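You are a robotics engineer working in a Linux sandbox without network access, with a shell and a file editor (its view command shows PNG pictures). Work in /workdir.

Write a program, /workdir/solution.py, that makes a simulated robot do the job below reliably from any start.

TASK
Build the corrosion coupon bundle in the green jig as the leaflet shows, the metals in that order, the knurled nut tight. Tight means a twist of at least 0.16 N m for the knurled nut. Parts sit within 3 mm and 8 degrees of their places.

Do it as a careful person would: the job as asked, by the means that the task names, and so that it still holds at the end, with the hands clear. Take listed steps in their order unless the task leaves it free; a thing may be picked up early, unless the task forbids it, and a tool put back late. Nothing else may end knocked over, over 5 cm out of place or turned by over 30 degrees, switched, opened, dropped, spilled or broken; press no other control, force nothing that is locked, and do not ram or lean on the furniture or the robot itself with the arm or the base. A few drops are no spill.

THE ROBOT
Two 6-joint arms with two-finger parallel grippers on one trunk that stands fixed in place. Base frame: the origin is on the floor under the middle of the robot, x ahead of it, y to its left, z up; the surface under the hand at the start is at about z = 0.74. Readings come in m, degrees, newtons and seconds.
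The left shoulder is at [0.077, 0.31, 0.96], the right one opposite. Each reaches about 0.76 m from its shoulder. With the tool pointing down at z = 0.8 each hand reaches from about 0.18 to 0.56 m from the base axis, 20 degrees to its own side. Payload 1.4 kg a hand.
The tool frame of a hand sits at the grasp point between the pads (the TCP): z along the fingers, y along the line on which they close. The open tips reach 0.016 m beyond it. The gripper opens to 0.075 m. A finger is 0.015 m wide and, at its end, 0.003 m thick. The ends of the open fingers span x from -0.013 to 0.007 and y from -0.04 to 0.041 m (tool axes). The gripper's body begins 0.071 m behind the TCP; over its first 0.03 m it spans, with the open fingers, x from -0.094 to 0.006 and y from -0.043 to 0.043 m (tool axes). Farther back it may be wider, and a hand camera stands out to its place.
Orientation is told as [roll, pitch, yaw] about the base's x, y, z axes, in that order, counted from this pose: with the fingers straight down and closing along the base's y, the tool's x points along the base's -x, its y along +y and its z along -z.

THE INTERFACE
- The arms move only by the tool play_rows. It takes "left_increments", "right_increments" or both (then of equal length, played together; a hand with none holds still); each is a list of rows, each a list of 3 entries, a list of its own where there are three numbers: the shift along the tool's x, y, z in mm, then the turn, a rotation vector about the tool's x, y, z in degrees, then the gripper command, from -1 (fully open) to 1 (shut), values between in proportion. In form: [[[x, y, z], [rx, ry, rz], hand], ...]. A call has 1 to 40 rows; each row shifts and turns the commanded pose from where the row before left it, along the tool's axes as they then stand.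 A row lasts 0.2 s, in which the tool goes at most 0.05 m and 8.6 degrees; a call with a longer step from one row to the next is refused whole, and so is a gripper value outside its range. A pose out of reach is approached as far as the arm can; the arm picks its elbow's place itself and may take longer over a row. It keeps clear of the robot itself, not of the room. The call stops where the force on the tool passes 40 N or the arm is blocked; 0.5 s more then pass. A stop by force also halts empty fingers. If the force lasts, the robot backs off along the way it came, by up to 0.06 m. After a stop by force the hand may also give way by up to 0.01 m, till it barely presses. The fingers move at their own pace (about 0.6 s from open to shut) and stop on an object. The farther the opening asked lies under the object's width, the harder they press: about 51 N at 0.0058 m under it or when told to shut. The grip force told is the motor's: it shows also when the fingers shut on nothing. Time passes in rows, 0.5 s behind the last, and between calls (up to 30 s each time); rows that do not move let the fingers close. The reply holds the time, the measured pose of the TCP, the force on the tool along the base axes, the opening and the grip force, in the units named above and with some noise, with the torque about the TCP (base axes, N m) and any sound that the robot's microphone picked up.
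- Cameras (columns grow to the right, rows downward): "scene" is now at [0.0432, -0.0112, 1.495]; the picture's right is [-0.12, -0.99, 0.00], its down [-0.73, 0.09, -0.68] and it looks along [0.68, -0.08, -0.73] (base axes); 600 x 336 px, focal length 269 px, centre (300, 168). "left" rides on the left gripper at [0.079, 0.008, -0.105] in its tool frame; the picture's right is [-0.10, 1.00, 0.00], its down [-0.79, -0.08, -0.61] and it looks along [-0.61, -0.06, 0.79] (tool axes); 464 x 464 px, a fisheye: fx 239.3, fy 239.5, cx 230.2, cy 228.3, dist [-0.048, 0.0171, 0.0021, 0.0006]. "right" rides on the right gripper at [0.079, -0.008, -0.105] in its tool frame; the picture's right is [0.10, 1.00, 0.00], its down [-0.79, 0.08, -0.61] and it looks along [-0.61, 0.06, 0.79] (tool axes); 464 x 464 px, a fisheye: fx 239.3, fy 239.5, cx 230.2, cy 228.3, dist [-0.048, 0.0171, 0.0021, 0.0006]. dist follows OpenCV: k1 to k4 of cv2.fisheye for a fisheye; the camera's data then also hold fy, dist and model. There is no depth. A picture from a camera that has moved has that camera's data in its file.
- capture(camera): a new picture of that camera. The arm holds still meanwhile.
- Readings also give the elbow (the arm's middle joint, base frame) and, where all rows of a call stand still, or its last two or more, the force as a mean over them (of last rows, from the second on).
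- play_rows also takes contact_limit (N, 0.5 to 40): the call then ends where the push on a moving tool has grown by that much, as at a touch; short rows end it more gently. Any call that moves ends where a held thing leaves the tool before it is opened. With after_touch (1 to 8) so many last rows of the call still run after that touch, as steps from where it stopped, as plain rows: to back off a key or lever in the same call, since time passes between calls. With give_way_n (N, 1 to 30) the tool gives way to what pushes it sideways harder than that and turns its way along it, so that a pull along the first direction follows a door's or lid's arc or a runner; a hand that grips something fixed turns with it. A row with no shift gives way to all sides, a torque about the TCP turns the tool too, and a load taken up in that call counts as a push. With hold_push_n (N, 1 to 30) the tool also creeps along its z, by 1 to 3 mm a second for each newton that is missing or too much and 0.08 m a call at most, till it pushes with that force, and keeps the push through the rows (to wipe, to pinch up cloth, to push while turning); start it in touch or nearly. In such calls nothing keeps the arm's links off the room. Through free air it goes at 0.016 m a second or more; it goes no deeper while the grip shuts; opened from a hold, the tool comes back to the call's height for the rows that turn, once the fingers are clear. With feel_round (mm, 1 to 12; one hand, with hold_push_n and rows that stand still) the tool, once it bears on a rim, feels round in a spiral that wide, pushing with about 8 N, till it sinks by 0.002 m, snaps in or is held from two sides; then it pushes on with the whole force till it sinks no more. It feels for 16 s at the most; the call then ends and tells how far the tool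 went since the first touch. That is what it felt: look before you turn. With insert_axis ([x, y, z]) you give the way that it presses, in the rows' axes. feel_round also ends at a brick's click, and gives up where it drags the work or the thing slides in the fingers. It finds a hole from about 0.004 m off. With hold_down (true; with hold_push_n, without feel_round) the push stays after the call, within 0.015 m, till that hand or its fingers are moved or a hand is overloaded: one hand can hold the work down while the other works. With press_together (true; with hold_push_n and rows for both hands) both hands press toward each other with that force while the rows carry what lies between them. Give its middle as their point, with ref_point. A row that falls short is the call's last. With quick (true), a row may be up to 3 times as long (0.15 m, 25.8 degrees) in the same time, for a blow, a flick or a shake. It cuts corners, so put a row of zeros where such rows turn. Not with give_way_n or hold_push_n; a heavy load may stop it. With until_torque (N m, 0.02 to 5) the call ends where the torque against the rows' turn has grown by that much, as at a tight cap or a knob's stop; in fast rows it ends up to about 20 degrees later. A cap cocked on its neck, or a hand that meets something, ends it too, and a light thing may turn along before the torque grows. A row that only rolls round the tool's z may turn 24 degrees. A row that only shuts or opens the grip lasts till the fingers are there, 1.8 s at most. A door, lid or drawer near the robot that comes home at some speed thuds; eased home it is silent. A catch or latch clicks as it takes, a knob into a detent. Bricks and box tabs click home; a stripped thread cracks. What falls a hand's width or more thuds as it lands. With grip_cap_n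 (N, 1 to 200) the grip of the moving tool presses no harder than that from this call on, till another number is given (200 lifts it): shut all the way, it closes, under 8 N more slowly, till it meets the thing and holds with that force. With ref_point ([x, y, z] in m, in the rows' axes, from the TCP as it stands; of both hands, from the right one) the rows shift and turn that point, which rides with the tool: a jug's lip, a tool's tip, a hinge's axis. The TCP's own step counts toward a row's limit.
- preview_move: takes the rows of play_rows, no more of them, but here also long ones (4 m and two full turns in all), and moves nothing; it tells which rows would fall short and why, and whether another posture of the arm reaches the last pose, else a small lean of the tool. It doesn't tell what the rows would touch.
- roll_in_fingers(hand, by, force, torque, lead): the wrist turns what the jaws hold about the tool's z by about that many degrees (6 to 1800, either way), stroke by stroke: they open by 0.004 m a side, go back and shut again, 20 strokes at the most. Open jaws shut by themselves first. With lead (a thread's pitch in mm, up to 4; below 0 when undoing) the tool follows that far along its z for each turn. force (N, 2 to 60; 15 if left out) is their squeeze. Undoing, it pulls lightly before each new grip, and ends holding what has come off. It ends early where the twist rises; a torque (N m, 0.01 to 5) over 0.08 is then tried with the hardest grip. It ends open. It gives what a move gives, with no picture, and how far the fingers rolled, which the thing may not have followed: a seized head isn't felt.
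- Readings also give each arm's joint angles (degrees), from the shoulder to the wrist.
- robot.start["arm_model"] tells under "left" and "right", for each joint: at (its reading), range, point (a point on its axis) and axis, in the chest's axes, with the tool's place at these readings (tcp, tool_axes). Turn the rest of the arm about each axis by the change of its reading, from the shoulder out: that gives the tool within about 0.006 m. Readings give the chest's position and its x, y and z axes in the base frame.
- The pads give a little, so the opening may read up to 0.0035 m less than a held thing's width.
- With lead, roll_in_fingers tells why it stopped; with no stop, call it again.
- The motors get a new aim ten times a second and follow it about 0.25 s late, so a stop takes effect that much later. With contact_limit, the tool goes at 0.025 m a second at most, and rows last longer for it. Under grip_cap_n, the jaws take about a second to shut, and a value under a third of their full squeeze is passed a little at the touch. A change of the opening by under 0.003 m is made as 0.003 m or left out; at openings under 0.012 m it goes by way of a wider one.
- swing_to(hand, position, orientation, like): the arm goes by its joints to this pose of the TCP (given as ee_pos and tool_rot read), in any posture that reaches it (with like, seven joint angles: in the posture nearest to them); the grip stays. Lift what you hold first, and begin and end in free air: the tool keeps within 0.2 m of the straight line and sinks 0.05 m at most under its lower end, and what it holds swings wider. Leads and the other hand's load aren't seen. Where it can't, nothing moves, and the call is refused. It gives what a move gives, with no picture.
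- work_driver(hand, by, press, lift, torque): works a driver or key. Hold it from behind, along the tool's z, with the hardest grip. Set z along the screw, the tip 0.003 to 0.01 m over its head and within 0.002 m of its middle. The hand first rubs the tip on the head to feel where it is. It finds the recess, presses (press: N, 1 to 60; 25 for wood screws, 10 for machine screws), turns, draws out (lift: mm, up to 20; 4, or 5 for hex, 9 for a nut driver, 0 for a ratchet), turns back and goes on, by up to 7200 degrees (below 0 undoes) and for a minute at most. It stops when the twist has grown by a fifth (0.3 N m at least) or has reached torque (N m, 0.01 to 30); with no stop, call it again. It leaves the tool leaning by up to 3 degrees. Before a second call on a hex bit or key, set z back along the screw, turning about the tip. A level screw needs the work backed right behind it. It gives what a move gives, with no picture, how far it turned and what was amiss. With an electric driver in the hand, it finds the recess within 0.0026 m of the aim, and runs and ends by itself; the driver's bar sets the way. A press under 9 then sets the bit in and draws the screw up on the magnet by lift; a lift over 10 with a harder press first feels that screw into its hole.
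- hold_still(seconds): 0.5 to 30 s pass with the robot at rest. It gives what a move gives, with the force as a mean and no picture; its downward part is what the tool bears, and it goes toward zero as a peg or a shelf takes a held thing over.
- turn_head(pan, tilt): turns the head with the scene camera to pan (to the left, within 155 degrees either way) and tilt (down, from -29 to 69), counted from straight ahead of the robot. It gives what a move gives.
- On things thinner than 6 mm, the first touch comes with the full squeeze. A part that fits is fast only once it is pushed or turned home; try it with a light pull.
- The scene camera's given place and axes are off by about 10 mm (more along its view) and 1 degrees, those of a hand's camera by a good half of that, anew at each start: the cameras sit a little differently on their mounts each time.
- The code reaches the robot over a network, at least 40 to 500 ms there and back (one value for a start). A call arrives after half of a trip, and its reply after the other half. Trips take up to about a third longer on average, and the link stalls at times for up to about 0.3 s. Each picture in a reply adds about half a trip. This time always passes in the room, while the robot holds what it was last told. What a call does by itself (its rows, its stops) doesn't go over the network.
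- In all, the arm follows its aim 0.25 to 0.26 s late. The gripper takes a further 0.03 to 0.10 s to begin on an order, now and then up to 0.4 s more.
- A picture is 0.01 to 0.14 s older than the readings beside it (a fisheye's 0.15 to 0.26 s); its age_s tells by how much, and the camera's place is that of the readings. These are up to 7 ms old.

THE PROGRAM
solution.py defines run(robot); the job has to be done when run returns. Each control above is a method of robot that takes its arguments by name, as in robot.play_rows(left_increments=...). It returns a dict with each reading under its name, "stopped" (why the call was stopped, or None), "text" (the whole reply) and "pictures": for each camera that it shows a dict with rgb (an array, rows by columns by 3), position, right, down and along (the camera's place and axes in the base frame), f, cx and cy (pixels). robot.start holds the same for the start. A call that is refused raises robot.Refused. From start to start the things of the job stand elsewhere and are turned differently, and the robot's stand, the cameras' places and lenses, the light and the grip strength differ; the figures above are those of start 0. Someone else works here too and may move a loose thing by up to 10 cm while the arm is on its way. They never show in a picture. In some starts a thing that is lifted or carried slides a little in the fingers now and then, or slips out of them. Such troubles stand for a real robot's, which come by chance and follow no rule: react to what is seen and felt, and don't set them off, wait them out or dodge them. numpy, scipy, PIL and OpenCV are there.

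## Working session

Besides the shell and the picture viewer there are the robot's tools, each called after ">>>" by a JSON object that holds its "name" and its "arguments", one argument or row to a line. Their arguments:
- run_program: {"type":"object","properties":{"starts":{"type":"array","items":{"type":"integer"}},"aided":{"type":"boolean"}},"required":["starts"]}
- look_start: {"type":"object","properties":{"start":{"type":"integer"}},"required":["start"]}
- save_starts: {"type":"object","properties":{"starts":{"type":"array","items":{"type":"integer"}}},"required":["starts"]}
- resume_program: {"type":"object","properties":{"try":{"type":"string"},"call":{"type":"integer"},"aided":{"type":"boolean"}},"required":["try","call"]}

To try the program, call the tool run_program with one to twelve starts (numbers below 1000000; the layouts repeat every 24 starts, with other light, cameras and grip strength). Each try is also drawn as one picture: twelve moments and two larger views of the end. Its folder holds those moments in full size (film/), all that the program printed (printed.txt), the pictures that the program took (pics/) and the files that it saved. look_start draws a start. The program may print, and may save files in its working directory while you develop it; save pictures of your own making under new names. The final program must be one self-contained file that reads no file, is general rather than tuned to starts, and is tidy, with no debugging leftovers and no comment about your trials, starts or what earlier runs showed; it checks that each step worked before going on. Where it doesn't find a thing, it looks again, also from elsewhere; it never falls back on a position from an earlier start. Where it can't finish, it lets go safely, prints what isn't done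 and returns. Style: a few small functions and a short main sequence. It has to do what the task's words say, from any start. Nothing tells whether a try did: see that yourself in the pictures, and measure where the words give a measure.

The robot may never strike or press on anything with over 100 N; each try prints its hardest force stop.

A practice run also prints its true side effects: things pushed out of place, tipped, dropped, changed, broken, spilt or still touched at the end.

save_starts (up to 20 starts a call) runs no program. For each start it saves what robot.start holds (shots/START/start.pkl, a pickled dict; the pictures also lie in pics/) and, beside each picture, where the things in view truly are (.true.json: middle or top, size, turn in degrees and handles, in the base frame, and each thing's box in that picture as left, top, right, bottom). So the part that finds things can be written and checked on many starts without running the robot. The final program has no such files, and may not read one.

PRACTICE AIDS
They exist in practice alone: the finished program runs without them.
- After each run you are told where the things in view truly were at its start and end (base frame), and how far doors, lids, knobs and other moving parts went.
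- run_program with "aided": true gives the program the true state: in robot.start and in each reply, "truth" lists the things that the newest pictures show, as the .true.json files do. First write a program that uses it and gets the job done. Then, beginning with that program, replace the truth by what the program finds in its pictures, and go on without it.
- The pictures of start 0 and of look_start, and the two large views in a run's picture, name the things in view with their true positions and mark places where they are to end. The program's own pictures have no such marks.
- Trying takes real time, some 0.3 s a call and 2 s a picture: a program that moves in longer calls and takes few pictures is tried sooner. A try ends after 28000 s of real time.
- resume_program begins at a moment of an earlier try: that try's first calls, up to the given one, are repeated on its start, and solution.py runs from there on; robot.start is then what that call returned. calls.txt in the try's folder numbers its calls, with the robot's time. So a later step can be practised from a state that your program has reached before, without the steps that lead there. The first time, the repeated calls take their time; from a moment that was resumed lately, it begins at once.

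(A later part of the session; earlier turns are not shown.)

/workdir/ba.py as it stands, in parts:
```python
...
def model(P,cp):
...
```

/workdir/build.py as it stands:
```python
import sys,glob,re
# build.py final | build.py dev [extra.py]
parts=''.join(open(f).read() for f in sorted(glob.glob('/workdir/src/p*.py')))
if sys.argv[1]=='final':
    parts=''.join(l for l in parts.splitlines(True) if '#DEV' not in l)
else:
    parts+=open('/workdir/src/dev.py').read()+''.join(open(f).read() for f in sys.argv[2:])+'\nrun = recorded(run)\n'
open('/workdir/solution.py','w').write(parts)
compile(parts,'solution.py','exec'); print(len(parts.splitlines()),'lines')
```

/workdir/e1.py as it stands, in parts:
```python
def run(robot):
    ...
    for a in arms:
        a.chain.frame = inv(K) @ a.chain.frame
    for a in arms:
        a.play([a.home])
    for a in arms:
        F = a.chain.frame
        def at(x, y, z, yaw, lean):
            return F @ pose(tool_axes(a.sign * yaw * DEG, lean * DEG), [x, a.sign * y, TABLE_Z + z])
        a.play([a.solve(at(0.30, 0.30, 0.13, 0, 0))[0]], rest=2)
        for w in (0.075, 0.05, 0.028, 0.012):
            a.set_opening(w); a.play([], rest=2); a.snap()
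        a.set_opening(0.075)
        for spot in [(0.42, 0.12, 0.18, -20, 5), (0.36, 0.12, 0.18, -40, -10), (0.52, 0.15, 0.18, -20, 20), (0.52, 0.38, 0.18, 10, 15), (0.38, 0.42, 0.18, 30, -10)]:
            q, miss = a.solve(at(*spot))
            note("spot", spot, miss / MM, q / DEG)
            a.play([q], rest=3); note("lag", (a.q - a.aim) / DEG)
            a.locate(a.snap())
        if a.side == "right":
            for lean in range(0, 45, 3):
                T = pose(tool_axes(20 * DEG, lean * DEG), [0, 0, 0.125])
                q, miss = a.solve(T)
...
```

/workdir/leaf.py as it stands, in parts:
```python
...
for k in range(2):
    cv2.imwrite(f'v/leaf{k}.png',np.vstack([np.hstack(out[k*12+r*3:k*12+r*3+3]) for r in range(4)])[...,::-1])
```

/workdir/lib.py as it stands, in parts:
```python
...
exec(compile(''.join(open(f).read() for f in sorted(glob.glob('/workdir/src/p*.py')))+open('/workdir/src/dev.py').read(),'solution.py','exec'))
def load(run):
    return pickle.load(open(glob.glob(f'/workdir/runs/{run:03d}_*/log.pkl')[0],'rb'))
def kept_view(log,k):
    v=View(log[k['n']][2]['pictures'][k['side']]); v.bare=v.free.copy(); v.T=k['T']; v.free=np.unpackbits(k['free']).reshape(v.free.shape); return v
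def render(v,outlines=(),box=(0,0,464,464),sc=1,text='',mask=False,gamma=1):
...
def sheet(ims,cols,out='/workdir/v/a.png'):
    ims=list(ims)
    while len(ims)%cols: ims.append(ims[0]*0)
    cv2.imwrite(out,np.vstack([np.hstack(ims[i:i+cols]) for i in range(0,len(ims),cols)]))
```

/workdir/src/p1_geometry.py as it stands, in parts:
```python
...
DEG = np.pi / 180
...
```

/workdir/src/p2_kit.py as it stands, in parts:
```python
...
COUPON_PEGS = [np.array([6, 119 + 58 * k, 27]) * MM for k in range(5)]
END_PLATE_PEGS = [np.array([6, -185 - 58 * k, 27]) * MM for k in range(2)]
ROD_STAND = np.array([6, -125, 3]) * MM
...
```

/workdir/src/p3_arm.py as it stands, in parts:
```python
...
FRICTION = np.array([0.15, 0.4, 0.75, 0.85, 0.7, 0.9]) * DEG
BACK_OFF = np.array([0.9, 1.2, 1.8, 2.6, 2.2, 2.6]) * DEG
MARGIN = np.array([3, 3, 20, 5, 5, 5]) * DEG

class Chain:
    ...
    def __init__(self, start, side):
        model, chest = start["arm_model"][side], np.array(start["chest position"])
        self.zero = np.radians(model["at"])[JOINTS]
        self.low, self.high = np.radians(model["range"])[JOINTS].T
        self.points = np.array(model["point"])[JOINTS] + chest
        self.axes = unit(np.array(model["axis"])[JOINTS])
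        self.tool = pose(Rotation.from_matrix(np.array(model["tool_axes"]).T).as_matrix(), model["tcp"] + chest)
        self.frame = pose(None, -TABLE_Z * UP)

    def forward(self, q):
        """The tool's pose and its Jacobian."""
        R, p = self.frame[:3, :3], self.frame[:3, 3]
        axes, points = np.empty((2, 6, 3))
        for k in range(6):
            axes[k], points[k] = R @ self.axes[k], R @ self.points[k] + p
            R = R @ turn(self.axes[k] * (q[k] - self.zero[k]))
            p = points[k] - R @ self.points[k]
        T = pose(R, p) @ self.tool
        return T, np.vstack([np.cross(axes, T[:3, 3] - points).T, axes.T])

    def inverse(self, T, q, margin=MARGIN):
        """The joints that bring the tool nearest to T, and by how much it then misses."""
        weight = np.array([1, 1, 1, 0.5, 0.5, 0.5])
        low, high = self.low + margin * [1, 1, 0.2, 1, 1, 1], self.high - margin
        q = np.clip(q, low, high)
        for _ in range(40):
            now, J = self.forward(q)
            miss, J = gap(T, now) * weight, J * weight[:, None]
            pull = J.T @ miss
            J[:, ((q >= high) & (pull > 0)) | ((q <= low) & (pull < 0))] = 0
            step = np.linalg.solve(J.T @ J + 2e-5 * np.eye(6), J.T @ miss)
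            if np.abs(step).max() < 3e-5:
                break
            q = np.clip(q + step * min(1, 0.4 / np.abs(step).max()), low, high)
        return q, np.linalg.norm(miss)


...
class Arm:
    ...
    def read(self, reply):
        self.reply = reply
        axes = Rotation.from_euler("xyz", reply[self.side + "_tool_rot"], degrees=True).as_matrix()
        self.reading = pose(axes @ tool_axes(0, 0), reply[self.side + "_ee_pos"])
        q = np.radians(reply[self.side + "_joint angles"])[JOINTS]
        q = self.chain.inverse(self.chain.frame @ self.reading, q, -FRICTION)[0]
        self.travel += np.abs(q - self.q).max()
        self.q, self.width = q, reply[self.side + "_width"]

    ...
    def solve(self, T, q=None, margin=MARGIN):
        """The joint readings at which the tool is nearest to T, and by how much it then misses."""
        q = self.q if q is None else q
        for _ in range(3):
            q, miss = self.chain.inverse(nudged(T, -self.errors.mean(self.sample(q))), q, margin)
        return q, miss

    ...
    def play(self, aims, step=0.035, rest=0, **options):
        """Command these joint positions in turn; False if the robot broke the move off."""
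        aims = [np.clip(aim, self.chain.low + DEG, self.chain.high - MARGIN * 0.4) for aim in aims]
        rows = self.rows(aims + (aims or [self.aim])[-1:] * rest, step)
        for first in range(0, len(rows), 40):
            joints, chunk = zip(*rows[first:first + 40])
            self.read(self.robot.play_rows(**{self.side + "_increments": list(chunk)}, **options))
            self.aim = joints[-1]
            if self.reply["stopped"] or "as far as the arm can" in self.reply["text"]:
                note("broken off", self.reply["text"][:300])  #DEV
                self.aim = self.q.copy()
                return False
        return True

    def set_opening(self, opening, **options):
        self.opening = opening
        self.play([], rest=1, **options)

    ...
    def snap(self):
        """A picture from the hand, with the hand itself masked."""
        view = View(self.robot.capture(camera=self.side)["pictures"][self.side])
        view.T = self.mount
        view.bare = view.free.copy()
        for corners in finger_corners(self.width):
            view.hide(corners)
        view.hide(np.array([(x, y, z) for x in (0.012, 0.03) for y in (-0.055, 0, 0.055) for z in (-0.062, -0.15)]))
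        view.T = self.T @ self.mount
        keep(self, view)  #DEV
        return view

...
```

```bash
cd /workdir; cat runs/007_start0/notes.txt
```

```text
[16] spot (0.42, 0.12, 0.18, -20, 5) 1.930030295238035e-05 [26.1 35.5 71.  68.6 90.5  6.1]
[17] lag [ 0.1  0.2 -0.2 -0.1 -0.5 -0.4]
[18] locate 0 0.9 [-8.3 -5.2 -1.9 13.1  8.6  5.4] [22.3 23.5 19. ] [0.4 0.2 0.3]
[18] spot (0.36, 0.12, 0.18, -40, -10) 2.875172287486052e-06 [31.2 38.2 69.3 81.6 91.  -9. ]
[19] lag [-0.  -0.5  0.7 -0.8 -0.5  0.4]
[20] locate 0 0.95 [ 1.8 -1.7  0.  -4.7 -1.1  6.1] [2.8 3.2 2.8] [0.6 0.6 0.6]
[20] spot (0.52, 0.15, 0.18, -20, 20) 3.9288022055343934e-05 [17.  41.3 61.4 56.5 88.4 -3.1]
[21] lag [ 0.1 -1.1  1.8 -0.2  0.5 -0.3]
[22] locate 0 0.94 [-0.9  1.3  0.2  5.1 -4.3  0.6] [2.9 3.9 3.6] [0.4 0.1 0.1]
[22] spot (0.52, 0.38, 0.18, 10, 15) 0.00012313033655293786 [-10.3  45.5  53.8  65.1  89.1  -0.5]
[23] lag [ 0.  -0.7  0.7 -0.3  0.2 -0.5]
[24] locate 0 0.93 [ 2.7  0.9  0.6 -7.3  0.5  1.8] [4.1 4.5 4.3] [0.9 0.3 0.6]
[24] spot (0.38, 0.42, 0.18, 30, -10) 6.670099423657466e-05 [-22.3  39.4  67.7  82.4  88.7   7. ]
[25] lag [-0.   0.   0.  -0.1  0.6 -0.6]
[26] locate 0 0.93 [ 2.6  0.8  0.4 -0.7  8.4 -2.1] [3.3 3.4 3.2] [0.7 0.3 1.2]
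[41] spot (0.42, 0.12, 0.18, -20, 5) 2.9079005159427157e-05 [26.1 35.5 71.  68.6 90.5  6.1]
[42] lag [-0.1 -0.6  1.  -0.9 -0.4 -0.4]
[43] locate 0 0.82 [ -2.   -1.7   2.1  29.6 -31.7 -36.8] [22.1 23.5 19. ] [0.4 0.2 0.3]
[43] spot (0.36, 0.12, 0.18, -40, -10) 7.903353082569923 [32.9 39.6 69.1 83.  92.1 -9.2]
[44] lag [ 0.  -0.4  0.3 -0.4 -0.4  0.6]
[45] locate 0 0.97 [ 1.2 -2.1 -0.7  2.1 -5.7  1. ] [2.9 3.5 3. ] [0.6 1.  0.9]
[45] spot (0.52, 0.15, 0.18, -20, 20) 0.00018046538082134038 [18.8 43.9 58.1 60.3 90.  -3.3]
[46] lag [ 0.1 -0.4 -0.1  0.9  0.3 -0.3]
[47] locate 0 0.88 [-0.2 -0.5 -0.1  4.3  1.3 -3.6] [2.9 3.9 3.6] [0.4 0.1 0.1]
[47] spot (0.52, 0.38, 0.18, 10, 15) 0.00040619495452874204 [-8.4 44.5 56.4 66.3 91.  -0.9]
[48] lag [ 0.2 -0.2 -0.  -0.  -0.2 -0.3]
[49] locate 0 0.92 [ 3.2 -1.6 -0.5  6.1 -2.5  2.3] [4.  4.2 4. ] [0.7 0.2 0.6]
[49] spot (0.38, 0.42, 0.18, 30, -10) 0.031126284190376437 [-20.2  37.1  72.3  83.   89.3   7.4]
[50] lag [-0.   0.4 -0.4 -0.2  0.1 -0.4]
[51] locate 0 0.92 [ 1.7 -2.  -3.  -4.7 -3.5  4. ] [3.1 3.2 3.1] [0.6 0.4 1.2]
[51] lean 12
[53] locate 0 0.86 [-2.5  1.4 -1.5 -4.9  0.3  1.9] [4.8 5.3 5.8] [0.4 0.1 0.1]
[54] reading err [  2.2   1.4   1.7   3.4 -17.3  -8.9] lag [-0.3 -7.4 11.6 -8.6 -2.6 -3.6] [ 1. -1.  1. -1.  1.  1.]
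[55] locate 0 0.88 [ 1.3 -1.2  1.   2.3 -7.1 -2. ] [1.9 2.  2.1] [0.3 0.1 0.1]
[55] ERR [  3.7   0.3   2.8   5.1 -22.3 -11.2]
[56] reading err [-2.1 -0.3  0.6 -1.5 10.2  2. ] lag [-0.5 -0.9 -3.4  5.1 -4.8 -4.2] [ 1. -1.  1. -1.  1.  1.]
[57] locate 0 0.86 [-0.7 -1.1 -0.5 -1.8 -2.9 -2. ] [1.6 1.6 1.6] [0.2 0.1 0.1]
[57] ERR [-2.4 -1.3  0.1 -3.2 10.4  0.3]
[58] reading err [ 1.   0.9 -0.1  1.7 -9.6 -0.9] lag [  0.7 -13.4  22.7 -13.1  -2.7  -3.1] [ 1. -1.  1. -1.  1.  1.]
[59] locate 0 0.85 [-0.4 -0.3 -0.4 -0.9 -1.3 -0.6] [1.4 1.4 1.5] [0.3 0.1 0.1]
[59] ERR [ 0.8  0.7 -0.4  1.  -9.1 -1.3]
[60] reading err [-1.5 -0.8 -6.6 -6.  11.3  2.9] lag [  0.9 -13.8  38.9 -21.4  -3.1  -4.6] [ 1. -1.  1. -1.  1.  1.]
[61] locate 0 0.85 [-0.4 -0.2 -1.4 -0.9  0.1 -1.1] [1.4 1.3 1.4] [0.2 0.1 0.1]
[61] ERR [-1.9 -1.  -7.6 -7.  12.9  2.3]
[62] reading err [ 0.6 -0.4  2.3  1.5 -2.8 -3.8] lag [  0.  -11.9  29.6 -16.   -2.8  -3.3] [ 1. -1.  1. -1.  1.  1.]
[63] locate 0 0.86 [ 0.4 -0.2  0.3  1.9 -1.3  0.4] [1.4 1.5 1.5] [0.3 0.1 0.1]
[63] ERR [ 0.9 -0.5  2.6  2.5 -4.  -3.9]
[64] reading err [ 0.7  1.6 -0.1  4.  -3.4  1.7] lag [  0.8  -7.8  21.4 -14.9  -3.8  -3.2] [ 1. -1.  1. -1.  1.  1.]
[65] locate 0 0.87 [ 0.2  0.2  0.   0.1 -0.8 -1.2] [1.3 1.2 1.3] [0.2 0.1 0.1]
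[65] ERR [ 0.8  1.7 -0.   4.2 -3.8  1.2]
[67] locate 0 0.87 [-0.5 -0.  -0.2 -1.3 -1.1  0. ] [1.5 1.6 1.7] [0.2 0.1 0.1]
[67] down [-2.9 -0.3 -5.6 -4.  10.6  0.8]
[69] locate 0 0.86 [ 0.1  0.4 -0.   0.8 -1.8  0.1] [1.3 1.4 1.4] [0.2 0.1 0.1]
[69] down [-1.1  0.9 -7.4  0.4  1.   0.7]
[71] locate 0 0.85 [-0.3 -0.3 -0.1 -0.6 -0.8  0.9] [1.4 1.4 1.4] [0.2 0.1 0.1]
[71] down [ -1.6   0.8 -13.   -1.2   4.1  -0.9]
[74] every row is in reach
```

```bash
cd /workdir; cat > show.py <<'EOF'
from lib import *
import sys
# show.py run first:last [cols scale box]
log,kept=load(int(sys.argv[1]))
sel=sys.argv[2]
if ':' in sel:
    a,b=[int(x) for x in sel.split(':')]; ks=[k for k in kept if a<=k['n']<=b]
else: ks=[k for k in kept if k['n'] in [int(x) for x in sel.split(',')]]
cols=int(sys.argv[3]) if len(sys.argv)>3 else 4
sc=float(sys.argv[4]) if len(sys.argv)>4 else 1
box=[int(x) for x in sys.argv[5].split(',')] if len(sys.argv)>5 else (0,0,464,340)
raw=os.environ.get('RAW')
sheet([render(kept_view(log,k),[] if raw else k['outlines'],box,sc,str(k['n'])+k['side'][0],mask=bool(os.environ.get('MASK')),gamma=float(os.environ.get('G',1))) for k in ks],cols)
EOF
MASK=1 python show.py 7 5:48 4 0.9 0,0,464,400
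```

```text
(no output)
```

View /workdir/v/a.png

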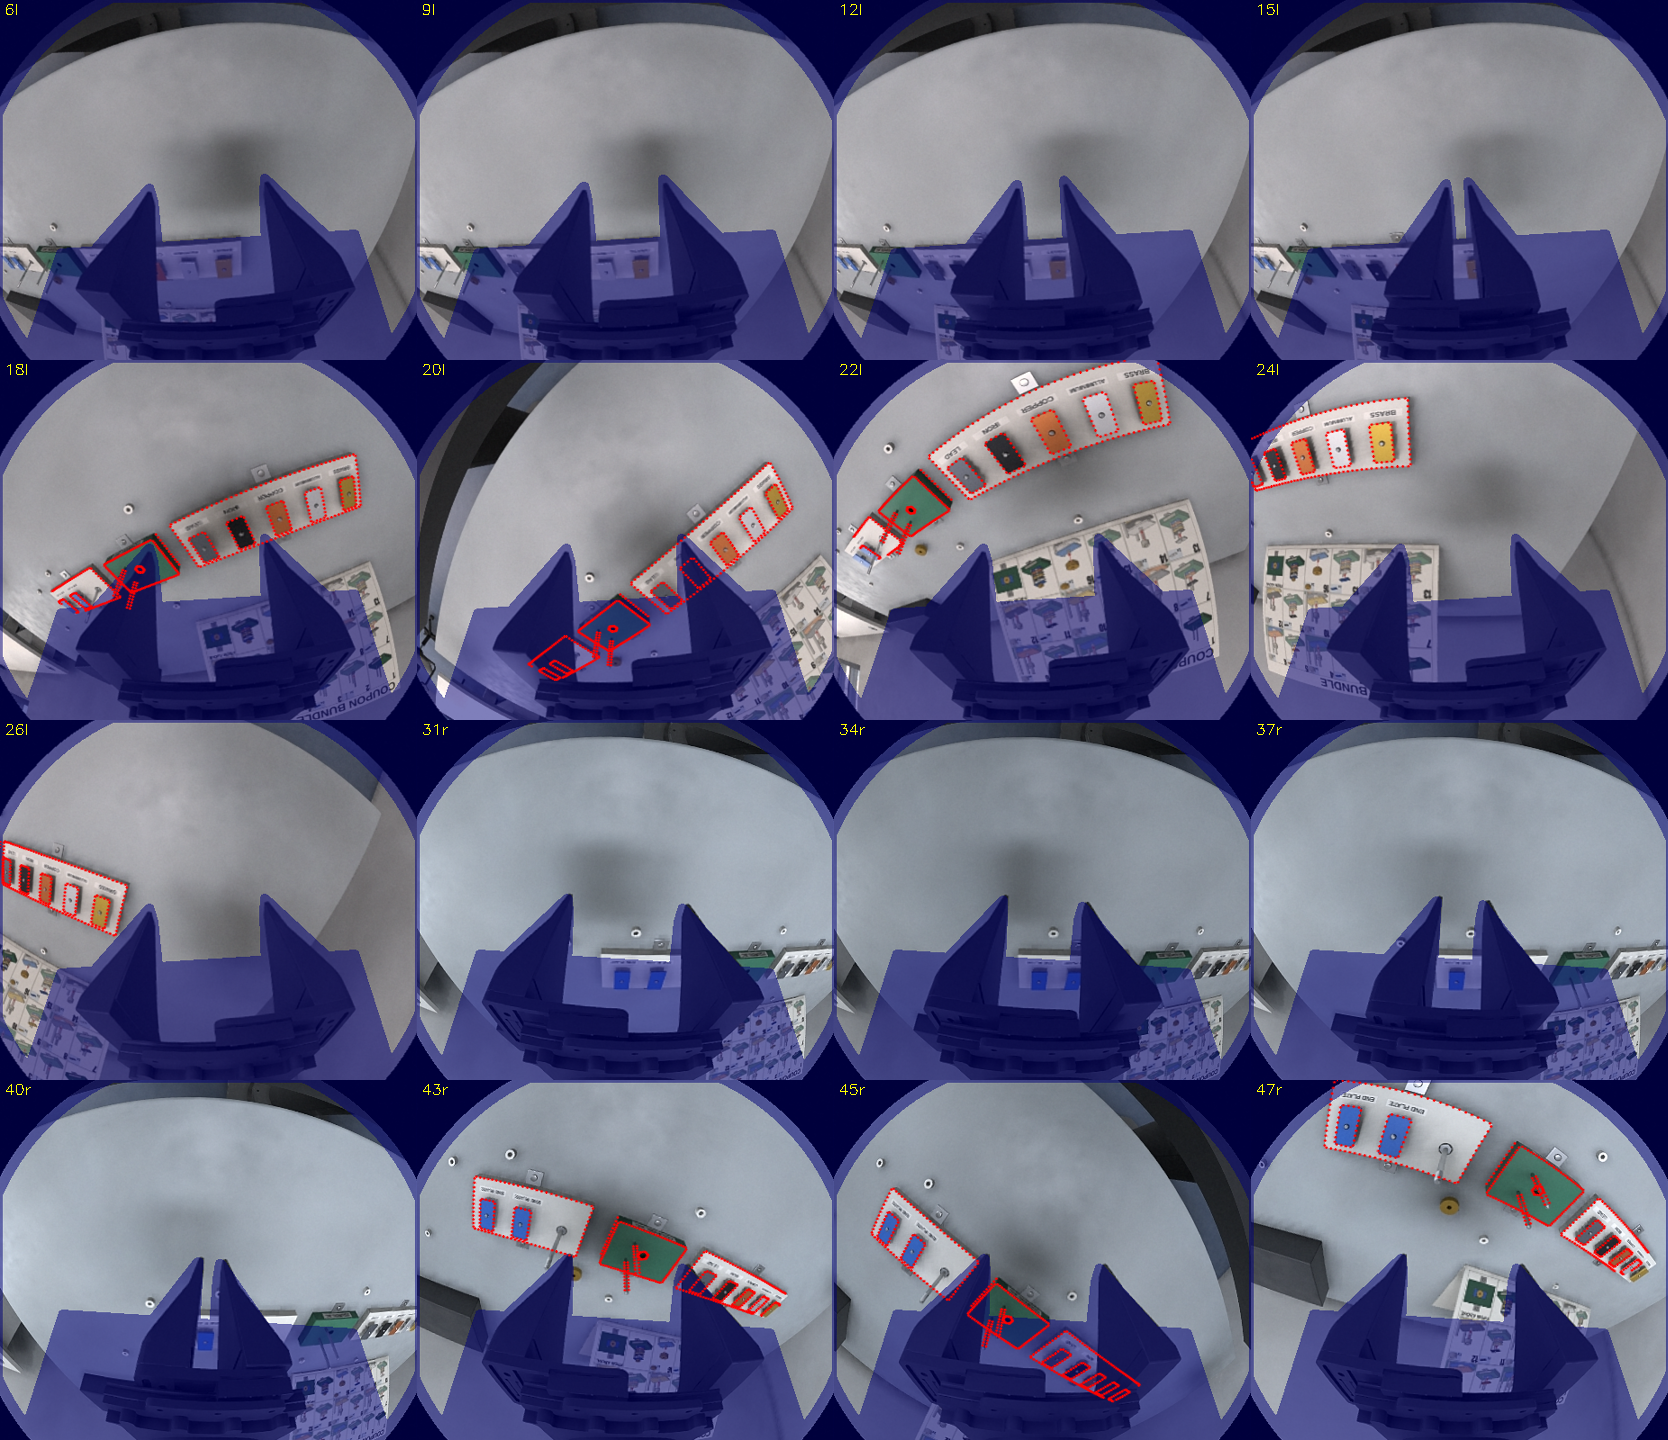

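```bash
cd /workdir; python - <<'EOF'
s=open('src/p3_arm.py').read()
s=s.replace("MARGIN = np.array([3, 3, 20, 5, 5, 5]) * DEG","MARGIN = np.array([3, 3, 18, 5, 5, 5]) * DEG\nSTRAIGHT_ELBOW = 18 * DEG")
s=s.replace("""        self.points = np.array(model["point"])""","""        self.low[2] = STRAIGHT_ELBOW
        self.points = np.array(model["point"])""")
s=s.replace("self.low + margin * [1, 1, 0.2, 1, 1, 1], self.high - margin","self.low + margin, self.high - margin")
s=s.replace("np.clip(aim, self.chain.low + DEG, self.chain.high - MARGIN * 0.4)","np.clip(aim, self.chain.low + DEG, self.chain.high - DEG)")
s=s.replace("q, -FRICTION)[0]","q, -MARGIN / 3)[0]")
s=s.replace("for x in (0.012, 0.03) for y in (-0.055, 0, 0.055) for z in (-0.062, -0.15)]))","for x, z in ((0.009, -0.065), (0.02, -0.15)) for y in (-0.06, 0, 0.06)]))")
open('src/p3_arm.py','w').write(s)
s=open('e1.py').read()
s=s.replace("[(0.42, 0.12, 0.18, -20, 5), (0.36, 0.12, 0.18, -40, -10), (0.52, 0.15, 0.18, -20, 20), (0.52, 0.38, 0.18, 10, 15), (0.38, 0.42, 0.18, 30, -10)]","[(0.43, 0.11, 0.17, -15, 0), (0.55, 0.10, 0.17, -15, 27), (0.57, 0.36, 0.17, 5, 25), (0.43, 0.42, 0.17, 10, 0)]")
s=s.replace("at(0.30, 0.30, 0.13, 0, 0)","at(0.26, 0.30, 0.12, 20, 0)").replace("a.set_opening(w); a.play([], rest=2)","a.opening=w; a.play([], rest=5)").replace("range(6)","range(4)").replace("range(3)","range(2)")
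open('e1.py','w').write(s)
EOF
python build.py dev e1.py
```

```text
654 lines
```

>>> {"name": "run_program", "arguments": {
  "starts": [1,4,9,13,18,19]
}}

```text
start 1: the program ran to its end; ended at 79 s after 56 calls; force stops 0; side effects: none; picture: runs/008_start1/film.png
truly, at the start (base frame, m): tie rod middle [0.511, -0.125, 0.79], turned -90.0 degrees; end plate middle [0.511, -0.185, 0.766], turned 0.0 degrees; copper coupon middle [0.511, 0.235, 0.766], turned 0.0 degrees; spacer middle [0.521, -0.468, 0.744], turned 165.0 degrees; lead coupon middle [0.511, 0.119, 0.766], turned 0.0 degrees; spacer middle [0.427, -0.085, 0.744], turned 135.0 degrees; brass coupon middle [0.511, 0.351, 0.766], turned 0.0 degrees; iron coupon middle [0.511, 0.177, 0.766], turned 0.0 degrees; spacer middle [0.41, 0.012, 0.744], turned 55.0 degrees; aluminium coupon middle [0.511, 0.293, 0.766], turned 0.0 degrees; end plate middle [0.511, -0.243, 0.766], turned 0.0 degrees; knurled nut middle [0.398, -0.284, 0.746], turned -117.0 degrees
truly, at the end (base frame, m): tie rod middle [0.511, -0.125, 0.79], turned -90.0 degrees; end plate middle [0.511, -0.185, 0.766], turned 0.0 degrees; spacer middle [0.635, -0.073, 0.744], turned -125.0 degrees; copper coupon middle [0.511, 0.235, 0.766], turned 0.0 degrees; lead coupon middle [0.511, 0.119, 0.766], turned 0.0 degrees; spacer middle [0.427, -0.085, 0.744], turned 135.0 degrees; brass coupon middle [0.511, 0.351, 0.766], turned 0.0 degrees; iron coupon middle [0.511, 0.177, 0.766], turned 0.0 degrees; spacer middle [0.41, 0.012, 0.744], turned 55.0 degrees; aluminium coupon middle [0.511, 0.293, 0.766], turned 0.0 degrees; spacer middle [0.633, 0.008, 0.744], turned 66.0 degrees; end plate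 middle [0.511, -0.243, 0.766], turned 0.0 degrees; knurled nut middle [0.398, -0.284, 0.746], turned -117.0 degrees
calls 57 real s 51 cpu 4

start 4: the program ran to its end; ended at 84 s after 56 calls; force stops 0; side effects: none; picture: runs/008_start4/film.png
truly, at the start (base frame, m): tie rod middle [0.511, -0.075, 0.79], turned -90.0 degrees; end plate middle [0.511, -0.135, 0.766], turned 0.0 degrees; copper coupon middle [0.511, 0.285, 0.766], turned 0.0 degrees; spacer middle [0.428, 0.1, 0.744], turned -83.0 degrees; lead coupon middle [0.511, 0.169, 0.766], turned 0.0 degrees; spacer middle [0.413, -0.262, 0.744], turned 125.0 degrees; brass coupon middle [0.511, 0.401, 0.766], turned 0.0 degrees; iron coupon middle [0.511, 0.227, 0.766], turned 0.0 degrees; spacer middle [0.425, 0.329, 0.744], turned -1.0 degrees; aluminium coupon middle [0.511, 0.343, 0.766], turned 0.0 degrees; end plate middle [0.511, -0.193, 0.766], turned 0.0 degrees; knurled nut middle [0.572, -0.011, 0.746], turned -122.0 degrees
truly, at the end (base frame, m): tie rod middle [0.511, -0.075, 0.79], turned -90.0 degrees; end plate middle [0.511, -0.135, 0.766], turned 0.0 degrees; spacer middle [0.64, 0.167, 0.744], turned -108.0 degrees; copper coupon middle [0.511, 0.285, 0.766], turned 0.0 degrees; spacer middle [0.428, 0.1, 0.744], turned -83.0 degrees; lead coupon middle [0.511, 0.169, 0.766], turned 0.0 degrees; spacer middle [0.413, -0.262, 0.744], turned 125.0 degrees; brass coupon middle [0.511, 0.401, 0.766], turned 0.0 degrees; spacer middle [0.64, 0.216, 0.744], turned 166.0 degrees; iron coupon middle [0.511, 0.227, 0.766], turned 0.0 degrees; spacer middle [0.425, 0.329, 0.744], turned -1.0 degrees; aluminium coupon middle [0.511, 0.343, 0.766],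 turned 0.0 degrees; spacer middle [0.651, -0.049, 0.744], turned 137.0 degrees; end plate middle [0.511, -0.193, 0.766], turned 0.0 degrees; knurled nut middle [0.572, -0.011, 0.746], turned -122.0 degrees
calls 57 real s 50 cpu 4

start 9: the program ran to its end; ended at 80 s after 56 calls; force stops 1, the hardest at 40 N; side effects: none; picture: runs/008_start9/film.png
truly, at the start (base frame, m): tie rod middle [0.511, -0.225, 0.79], turned -90.0 degrees; end plate middle [0.511, -0.285, 0.766], turned 0.0 degrees; copper coupon middle [0.511, 0.135, 0.766], turned 0.0 degrees; lead coupon middle [0.511, 0.019, 0.766], turned 0.0 degrees; brass coupon middle [0.511, 0.251, 0.766], turned 0.0 degrees; spacer middle [0.429, 0.307, 0.744], turned 153.0 degrees; iron coupon middle [0.511, 0.077, 0.766], turned 0.0 degrees; aluminium coupon middle [0.511, 0.193, 0.766], turned 0.0 degrees; end plate middle [0.511, -0.343, 0.766], turned 0.0 degrees; knurled nut middle [0.324, -0.216, 0.746], turned 101.0 degrees
truly, at the end (base frame, m): tie rod middle [0.511, -0.225, 0.79], turned -90.0 degrees; end plate middle [0.511, -0.285, 0.766], turned 0.0 degrees; spacer middle [0.667, -0.191, 0.744], turned 158.0 degrees; copper coupon middle [0.511, 0.135, 0.766], turned 0.0 degrees; spacer middle [0.683, -0.247, 0.744], turned -32.0 degrees; lead coupon middle [0.511, 0.019, 0.766], turned 0.0 degrees; brass coupon middle [0.511, 0.251, 0.766], turned 0.0 degrees; spacer middle [0.429, 0.307, 0.744], turned 153.0 degrees; iron coupon middle [0.511, 0.077, 0.766], turned 0.0 degrees; spacer middle [0.637, -0.006, 0.744], turned 53.0 degrees; aluminium coupon middle [0.511, 0.193, 0.766], turned 0.0 degrees; spacer middle [0.497, 0.345, 0.744], turned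 108.0 degrees; end plate middle [0.511, -0.343, 0.766], turned 0.0 degrees; knurled nut middle [0.324, -0.216, 0.746], turned 101.0 degrees
calls 57 real s 51 cpu 4

start 13: the program ran to its end; ended at 79 s after 56 calls; force stops 0; side effects: none; picture: runs/008_start13/film.png
truly, at the start (base frame, m): tie rod middle [0.511, -0.225, 0.79], turned -90.0 degrees; end plate middle [0.511, -0.285, 0.766], turned 0.0 degrees; copper coupon middle [0.511, 0.135, 0.766], turned 0.0 degrees; lead coupon middle [0.511, 0.019, 0.766], turned 0.0 degrees; spacer middle [0.444, -0.156, 0.744], turned 104.0 degrees; brass coupon middle [0.511, 0.251, 0.766], turned 0.0 degrees; spacer middle [0.316, 0.19, 0.744], turned -173.0 degrees; iron coupon middle [0.511, 0.077, 0.766], turned 0.0 degrees; spacer middle [0.421, 0.267, 0.744], turned 157.0 degrees; aluminium coupon middle [0.511, 0.193, 0.766], turned 0.0 degrees; end plate middle [0.511, -0.343, 0.766], turned 0.0 degrees; knurled nut middle [0.779, -0.332, 0.746], turned -2.0 degrees
truly, at the end (base frame, m): tie rod middle [0.511, -0.225, 0.79], turned -90.0 degrees; end plate middle [0.511, -0.285, 0.766], turned 0.0 degrees; copper coupon middle [0.511, 0.135, 0.766], turned 0.0 degrees; spacer middle [0.586, -0.053, 0.744], turned -134.0 degrees; lead coupon middle [0.511, 0.019, 0.766], turned 0.0 degrees; spacer middle [0.444, -0.156, 0.744], turned 104.0 degrees; brass coupon middle [0.511, 0.251, 0.766], turned 0.0 degrees; spacer middle [0.316, 0.19, 0.744], turned -173.0 degrees; iron coupon middle [0.511, 0.077, 0.766], turned 0.0 degrees; spacer middle [0.421, 0.267, 0.744], turned 157.0 degrees; aluminium coupon middle [0.511, 0.193, 0.766], turned 0.0 degrees; end plate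 middle [0.511, -0.343, 0.766], turned 0.0 degrees; knurled nut middle [0.779, -0.332, 0.746], turned -2.0 degrees
calls 57 real s 50 cpu 4

start 18: the program ran to its end; ended at 80 s after 56 calls; force stops 0; side effects: none; picture: runs/008_start18/film.png
truly, at the start (base frame, m): tie rod middle [0.511, -0.225, 0.79], turned -90.0 degrees; end plate middle [0.511, -0.285, 0.766], turned 0.0 degrees; spacer middle [0.374, -0.198, 0.744], turned -134.0 degrees; copper coupon middle [0.511, 0.135, 0.766], turned 0.0 degrees; spacer middle [0.456, -0.041, 0.744], turned -50.0 degrees; lead coupon middle [0.511, 0.019, 0.766], turned 0.0 degrees; brass coupon middle [0.511, 0.251, 0.766], turned 0.0 degrees; spacer middle [0.41, 0.173, 0.744], turned -11.0 degrees; iron coupon middle [0.511, 0.077, 0.766], turned 0.0 degrees; aluminium coupon middle [0.511, 0.193, 0.766], turned 0.0 degrees; end plate middle [0.511, -0.343, 0.766], turned 0.0 degrees; knurled nut middle [0.362, -0.292, 0.746], turned -27.0 degrees
truly, at the end (base frame, m): tie rod middle [0.511, -0.225, 0.79], turned -90.0 degrees; end plate middle [0.511, -0.285, 0.766], turned 0.0 degrees; spacer middle [0.374, -0.198, 0.744], turned -134.0 degrees; copper coupon middle [0.511, 0.135, 0.766], turned 0.0 degrees; spacer middle [0.456, -0.041, 0.744], turned -50.0 degrees; lead coupon middle [0.511, 0.019, 0.766], turned 0.0 degrees; spacer middle [0.658, -0.325, 0.744], turned 176.0 degrees; brass coupon middle [0.511, 0.251, 0.766], turned 0.0 degrees; spacer middle [0.41, 0.173, 0.744], turned -11.0 degrees; iron coupon middle [0.511, 0.077, 0.766], turned 0.0 degrees; spacer middle [0.707, -0.04, 0.744], turned 67.0 degrees; aluminium coupon middle [0.511, 0.193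, 0.766], turned 0.0 degrees; spacer middle [0.628, -0.001, 0.744], turned 47.0 degrees; end plate middle [0.511, -0.343, 0.766], turned 0.0 degrees; knurled nut middle [0.362, -0.292, 0.746], turned -27.0 degrees
calls 57 real s 50 cpu 4

start 19: the program ran to its end; ended at 74 s after 56 calls; force stops 0; side effects: none; picture: runs/008_start19/film.png
truly, at the start (base frame, m): tie rod middle [0.511, -0.275, 0.79], turned -90.0 degrees; end plate middle [0.511, -0.335, 0.766], turned 0.0 degrees; copper coupon middle [0.511, 0.085, 0.766], turned 0.0 degrees; lead coupon middle [0.511, -0.031, 0.766], turned 0.0 degrees; spacer middle [0.469, -0.082, 0.744], turned 55.0 degrees; brass coupon middle [0.511, 0.201, 0.766], turned 0.0 degrees; iron coupon middle [0.511, 0.027, 0.766], turned 0.0 degrees; spacer middle [0.406, -0.103, 0.744], turned 44.0 degrees; aluminium coupon middle [0.511, 0.143, 0.766], turned 0.0 degrees; spacer middle [0.373, 0.22, 0.744], turned -78.0 degrees; end plate middle [0.511, -0.393, 0.766], turned 0.0 degrees; knurled nut middle [0.631, -0.273, 0.746], turned 42.0 degrees
truly, at the end (base frame, m): tie rod middle [0.511, -0.275, 0.79], turned -90.0 degrees; end plate middle [0.511, -0.335, 0.766], turned 0.0 degrees; copper coupon middle [0.511, 0.085, 0.766], turned 0.0 degrees; spacer middle [0.618, -0.182, 0.744], turned 134.0 degrees; lead coupon middle [0.511, -0.031, 0.766], turned 0.0 degrees; spacer middle [0.469, -0.082, 0.744], turned 55.0 degrees; brass coupon middle [0.511, 0.201, 0.766], turned 0.0 degrees; spacer middle [0.641, -0.04, 0.744], turned -107.0 degrees; iron coupon middle [0.511, 0.027, 0.766], turned 0.0 degrees; spacer middle [0.406, -0.103, 0.744], turned 44.0 degrees;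 aluminium coupon middle [0.511, 0.143, 0.766], turned 0.0 degrees; spacer middle [0.373, 0.22, 0.744], turned -78.0 degrees; end plate middle [0.511, -0.393, 0.766], turned 0.0 degrees; knurled nut middle [0.631, -0.273, 0.746], turned 42.0 degrees
calls 57 real s 48 cpu 4
```

```bash
cd /workdir; sed -i 's|def load(run):|def load(run,start="*"):|; s|{run:03d}_\*/log|{run:03d}_start{start}/log|' lib.py; sed -i "s|log,kept=load(int(sys.argv\[1\]))|log,kept=load(*[int(x) for x in sys.argv[1].split('_')])|" show.py; grep -h -B3 -A3 "broken" runs/008_*/notes.txt | cut -c1-420; for s in 1 4 9 13 18 19; do echo == $s; grep -h "ERR\|down\|lean" runs/008_start$s/notes.txt | tr '\n' ' '; echo; grep -h locate runs/008_start$s/notes.txt | awk '{printf "%s/%s ",$3,$4}'; echo; done
```

```text
[51] down [ 0.1  0.8 -6.3 -0.2 -1.9 -0.7]
[53] locate 0 0.81 [-0.1  0.3  0.4 -0.1 -3.7  1. ] [1.3 1.3 1.4] [0.3 0.1 0.1]
[53] down [  0.8   0.9 -10.6   0.   -3.4  -1.8]
[54] broken off t: 75.7
left_ee_pos: [0.2656, 0.4761, 1.0609]
left_tool_rot: [6.4, -9.3, 0.0]
left_contact_force: [0.4, -0.5, 0.3]
== 1
[39] lean 18 [43] ERR [  0.8  -3.4  -2.2  -4.8  -3.8 -13.1] [45] ERR [-0.8 -0.5 -0.2  0.9  2.3 -2. ] [47] ERR [ 0.3  1.1 -0.3 -1.8 -4.9  1.9] [49] ERR [ 1.1  0.1  1.3  9.2 -6.5 -1.6] [51] down [-0.1 -0.6 -2.2  5.3 -1.  -1.2] [53] down [-0.7 -0.6 -9.4  2.6  1.6 -1.8] 
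0/0.88 0/0.89 0/0.84 0/0.82 0/0.86 0/0.89 0/0.86 0/0.89 0/0.84 0/0.86 0/0.86 0/0.87 0/0.86 0/0.83 0/0.83 
== 4
[39] lean 27 [43] ERR [-0.4 -2.  -0.8  1.2 -1.6 -6.6] [45] ERR [ 0.  -0.3  0.9 -0.9 -3.4 -0.5] [47] ERR [-0.1  0.8  1.8  0.5 -5.9 -4.1] [49] ERR [-0.5 -1.3 -5.  -3.9  9.  -1.1] [51] down [ 0.6 -0.2 -6.1 -0.5  2.9 -1.9] [53] down [  0.6  -0.2 -11.7  -0.4   3.3  -3.6] 
0/0.85 0/0.91 0/0.91 0/0.88 0/0.84 0/0.87 0/0.93 0/0.93 0/0.82 0/0.85 0/0.85 0/0.85 0/0.84 0/0.85 0/0.84 
== 9
[39] lean 3 [43] ERR [ -1.5  -2.1  -4.7  -7.6   3.1 -12.2] [45] ERR [ -3.1  -0.9  -9.6 -11.6  18.3  -4. ] [47] ERR [-0.3 -0.7  0.5  1.   0.  -1.7] [49] ERR [  0.6   1.4   4.5   8.1 -11.2   0. ] [51] down [ 0.1  0.8 -6.3 -0.2 -1.9 -0.7] [53] down [  0.8   0.9 -10.6   0.   -3.4  -1.8] 
0/0.89 0/0.88 0/0.84 0/0.87 0/0.82 0/0.86 0/0.97 0/0.88 0/0.83 0/0.82 0/0.77 0/0.83 0/0.83 0/0.77 0/0.81 
== 13
[39] lean 6 [43] ERR [ 0.2 -2.2 -5.8 -7.   3.7 -8.7] [45] ERR [  2.2  -0.1   2.6   6.8 -12.9  -0.6] [47] ERR [-2.8 -0.2 -2.1 -6.3 11.4  0.8] [49] ERR [ 0.9  0.1  0.8  1.5  1.  -0.5] [51] down [ 0.9  0.8 -3.7  2.  -1.2 -1. ] [53] down [  0.2   0.5 -10.1   1.3   0.3  -1.2] 
0/0.83 0/0.82 0/0.9 0/0.88 0/0.82 0/0.83 0/0.96 0/0.88 0/0.82 0/0.81 0/0.8 0/0.79 0/0.81 0/0.78 0/0.81 
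== 18
[39] lean 9 [43] ERR [  0.5  -2.8   2.4  -1.2  -4.7 -10.8] [45] ERR [ 0.5  0.4  0.4 -0.6 -6.8  0.5] [47] ERR [ 0.8  0.2 -0.2  1.5  1.4 -1.8] [49] ERR [-2.8 -1.  -5.  -4.2 11.2  3.1] [51] down [-2.6 -0.4 -9.  -3.6 10.2  2.7] [53] down [ -2.9  -0.4 -13.7  -3.7  10.2   1.6] 
0/0.88 0/0.94 0/0.86 0/0.83 0/0.8 0/0.84 0/0.9 0/0.83 0/0.82 0/0.79 0/0.83 0/0.81 0/0.81 0/0.81 0/0.81 
== 19
[39] lean 6 [43] ERR [ -0.5  -2.4  -2.4  -4.9  -0.7 -11.1] [45] ERR [ 0.8  0.4  3.5  2.  -7.6  1.3] [47] ERR [ 0.2 -0.2  0.2 -0.3  1.  -0.7] [49] ERR [-0.1  0.6 -2.3  0.3  0.6  2.3] [51] down [-0.2  0.5 -4.3 -1.3  0.2  1.2] [53] down [ 0.1  0.5 -8.8 -1.  -0.8  1. ] 
0/0.9 0/0.87 0/0.77 0/0.8 0/0.84 0/0.83 0/0.91 0/0.85 0/0.82 0/0.81 0/0.8 0/0.78 0/0.77 0/0.79 0/0.8 
```

```bash
cd /workdir; python - <<'EOF'
from lib import *
log,kept=load(8,9)
for n in (53,54,55): print(n,log[n][0],np.array([r[0] for r in log[n][1].get('right_increments',[])]).round(1).tolist()[:14]); print(log[n][2]['text'][-900:] if n==54 else '')
EOF
for s in 9 13 4; do grep -h "reading" runs/008_start$s/notes.txt; done
```

```text
53 capture []

54 play_rows [[-1.0, 0.2, -3.9], [-0.8, 0.2, -3.9], [-0.7, 0.1, -3.9], [-0.3, 0.0, -3.8], [-0.2, -0.0, -3.8], [-0.1, -0.0, -3.8], [0.8, -0.3, -4.8], [0.9, -0.3, -4.8], [0.9, -0.3, -4.7], [0.4, -0.2, -3.7], [0.4, -0.2, -3.7], [0.6, -0.2, -3.5], [0.6, -0.2, -3.5], [0.7, -0.2, -3.5]]
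9.3, 0.0]
left_contact_force: [0.4, -0.5, 0.3]
left_moment: [0.03, 0.03, -0.02]
left_width: 0.0746
left_grasp_force: 0.0
left_joint angles: [-35.3, -0.4, 0.0, 85.7, 83.4, 89.8, -34.8]
left_elbow: [0.075, 0.3109, 1.2239]
right_ee_pos: [0.5335, -0.0763, 0.8859]
right_tool_rot: [1.4, -14.8, 18.4]
right_contact_force: [5.7, 2.5, -0.2]
right_moment: [0.0, 0.03, 0.01]
right_width: 0.075
right_grasp_force: 0.0
right_joint angles: [24.9, 64.7, 0.0, 26.2, 74.3, 90.3, 6.2]
right_elbow: [0.295, -0.191, 1.073]
right joints allow a turn about the tool's z of: [110.0, -120.0]
chest position: [-0.0001, 0.0001, 0.96]
chest axes: [[1.0, 0.0, 0.0], [0.0, 1.0, 0.0], [0.0, 0.0, 1.0]]
head pan, tilt: [-8.4, 63.3]
stops so far: 1, the hardest at 40 N
stopped in row 11 (right hand): the force on the tool passed its limit at 40 N (the readings are from after the stop); the commanded pose is now the measured one
55 play_rows [[1.7, -30.4, -16.9], [3.8, -29.8, -16.7], [5.9, -29.1, -16.4], [7.9, -28.3, -16.0], [9.9, -27.3, -15.7], [11.7, -26.2, -15.2], [13.5, -24.9, -14.7], [15.1, -23.5, -14.1], [16.6, -22.0, -13.5], [17.9, -20.5, -12.9], [19.2, -18.8, -12.2], [20.2, -17.1, -11.4], [21.1, -15.3, -10.7], [21.8, -13.4, -9.9]]

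[42] reading err [-1.1  0.3 -2.8 -5.9  1.3 -7.1] lag [-0.1  1.7  3.6  1.9 -3.9 -3.6] [ 1. -1.  1. -1.  1.  1.]
[44] reading err [ -2.8  -0.7  -9.4 -11.9  17.1  -4. ] lag [-0.2  2.5  2.6  3.5 -4.7 -5.7] [ 1.  1.  1. -1.  1.  1.]
[46] reading err [ 0.4 -0.5  0.5  0.3  0.1 -1.6] lag [-0.9  4.2 -1.9  6.2 -4.8 -5.5] [ 1.  1.  1. -1.  1.  1.]
[48] reading err [ 0.4  1.5  3.9  7.5 -9.   0.5] lag [-0.3 -4.2  5.3  1.3 -6.6 -4.9] [ 1.  1.  1. -1.  1.  1.]
[42] reading err [-0.9 -0.1 -4.3 -5.8  3.5 -3.7] lag [-0.6  5.7 -0.6  3.2 -4.5 -6.2] [ 1. -1.  1. -1.  1.  1.]
[44] reading err [  2.4  -0.    2.4   7.  -13.4  -0.8] lag [-1.9 -0.3  4.4 -4.4 -5.2 -7.1] [ 1. -1.  1. -1.  1.  1.]
[46] reading err [-3.   0.1 -2.  -6.1 11.9  0.8] lag [-0.3  1.9  5.5  0.  -4.7 -6. ] [ 1. -1.  1. -1.  1.  1.]
[48] reading err [ 1.  -0.   0.9  1.3  1.3 -0.3] lag [-1.3  6.6 -5.1  6.3 -5.7 -6.6] [ 1. -1.  1. -1.  1.  1.]
[42] reading err [-1.4  0.3  0.1  2.2  0.  -0.8] lag [-0.6 -2.6  5.5  1.6 -7.2 -7.4] [ 1. -1.  1. -1.  1.  1.]
[44] reading err [ 0.1 -0.3  0.3 -1.4 -0.9 -0.6] lag [-0.6 -3.1  5.7  1.9 -6.2 -7.5] [ 1. -1.  1. -1.  1.  1.]
[46] reading err [-0.2  0.7  1.7  0.2 -5.2 -4. ] lag [ 0.7 -5.7  7.5  0.7 -3.  -4.9] [ 1. -1.  1. -1.  1.  1.]
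[48] reading err [-0.3 -1.4 -4.4 -3.2  8.1 -1. ] lag [-0.6 -2.2  9.4  0.1 -4.7 -5. ] [ 1. -1.  1. -1.  1.  1.]
```

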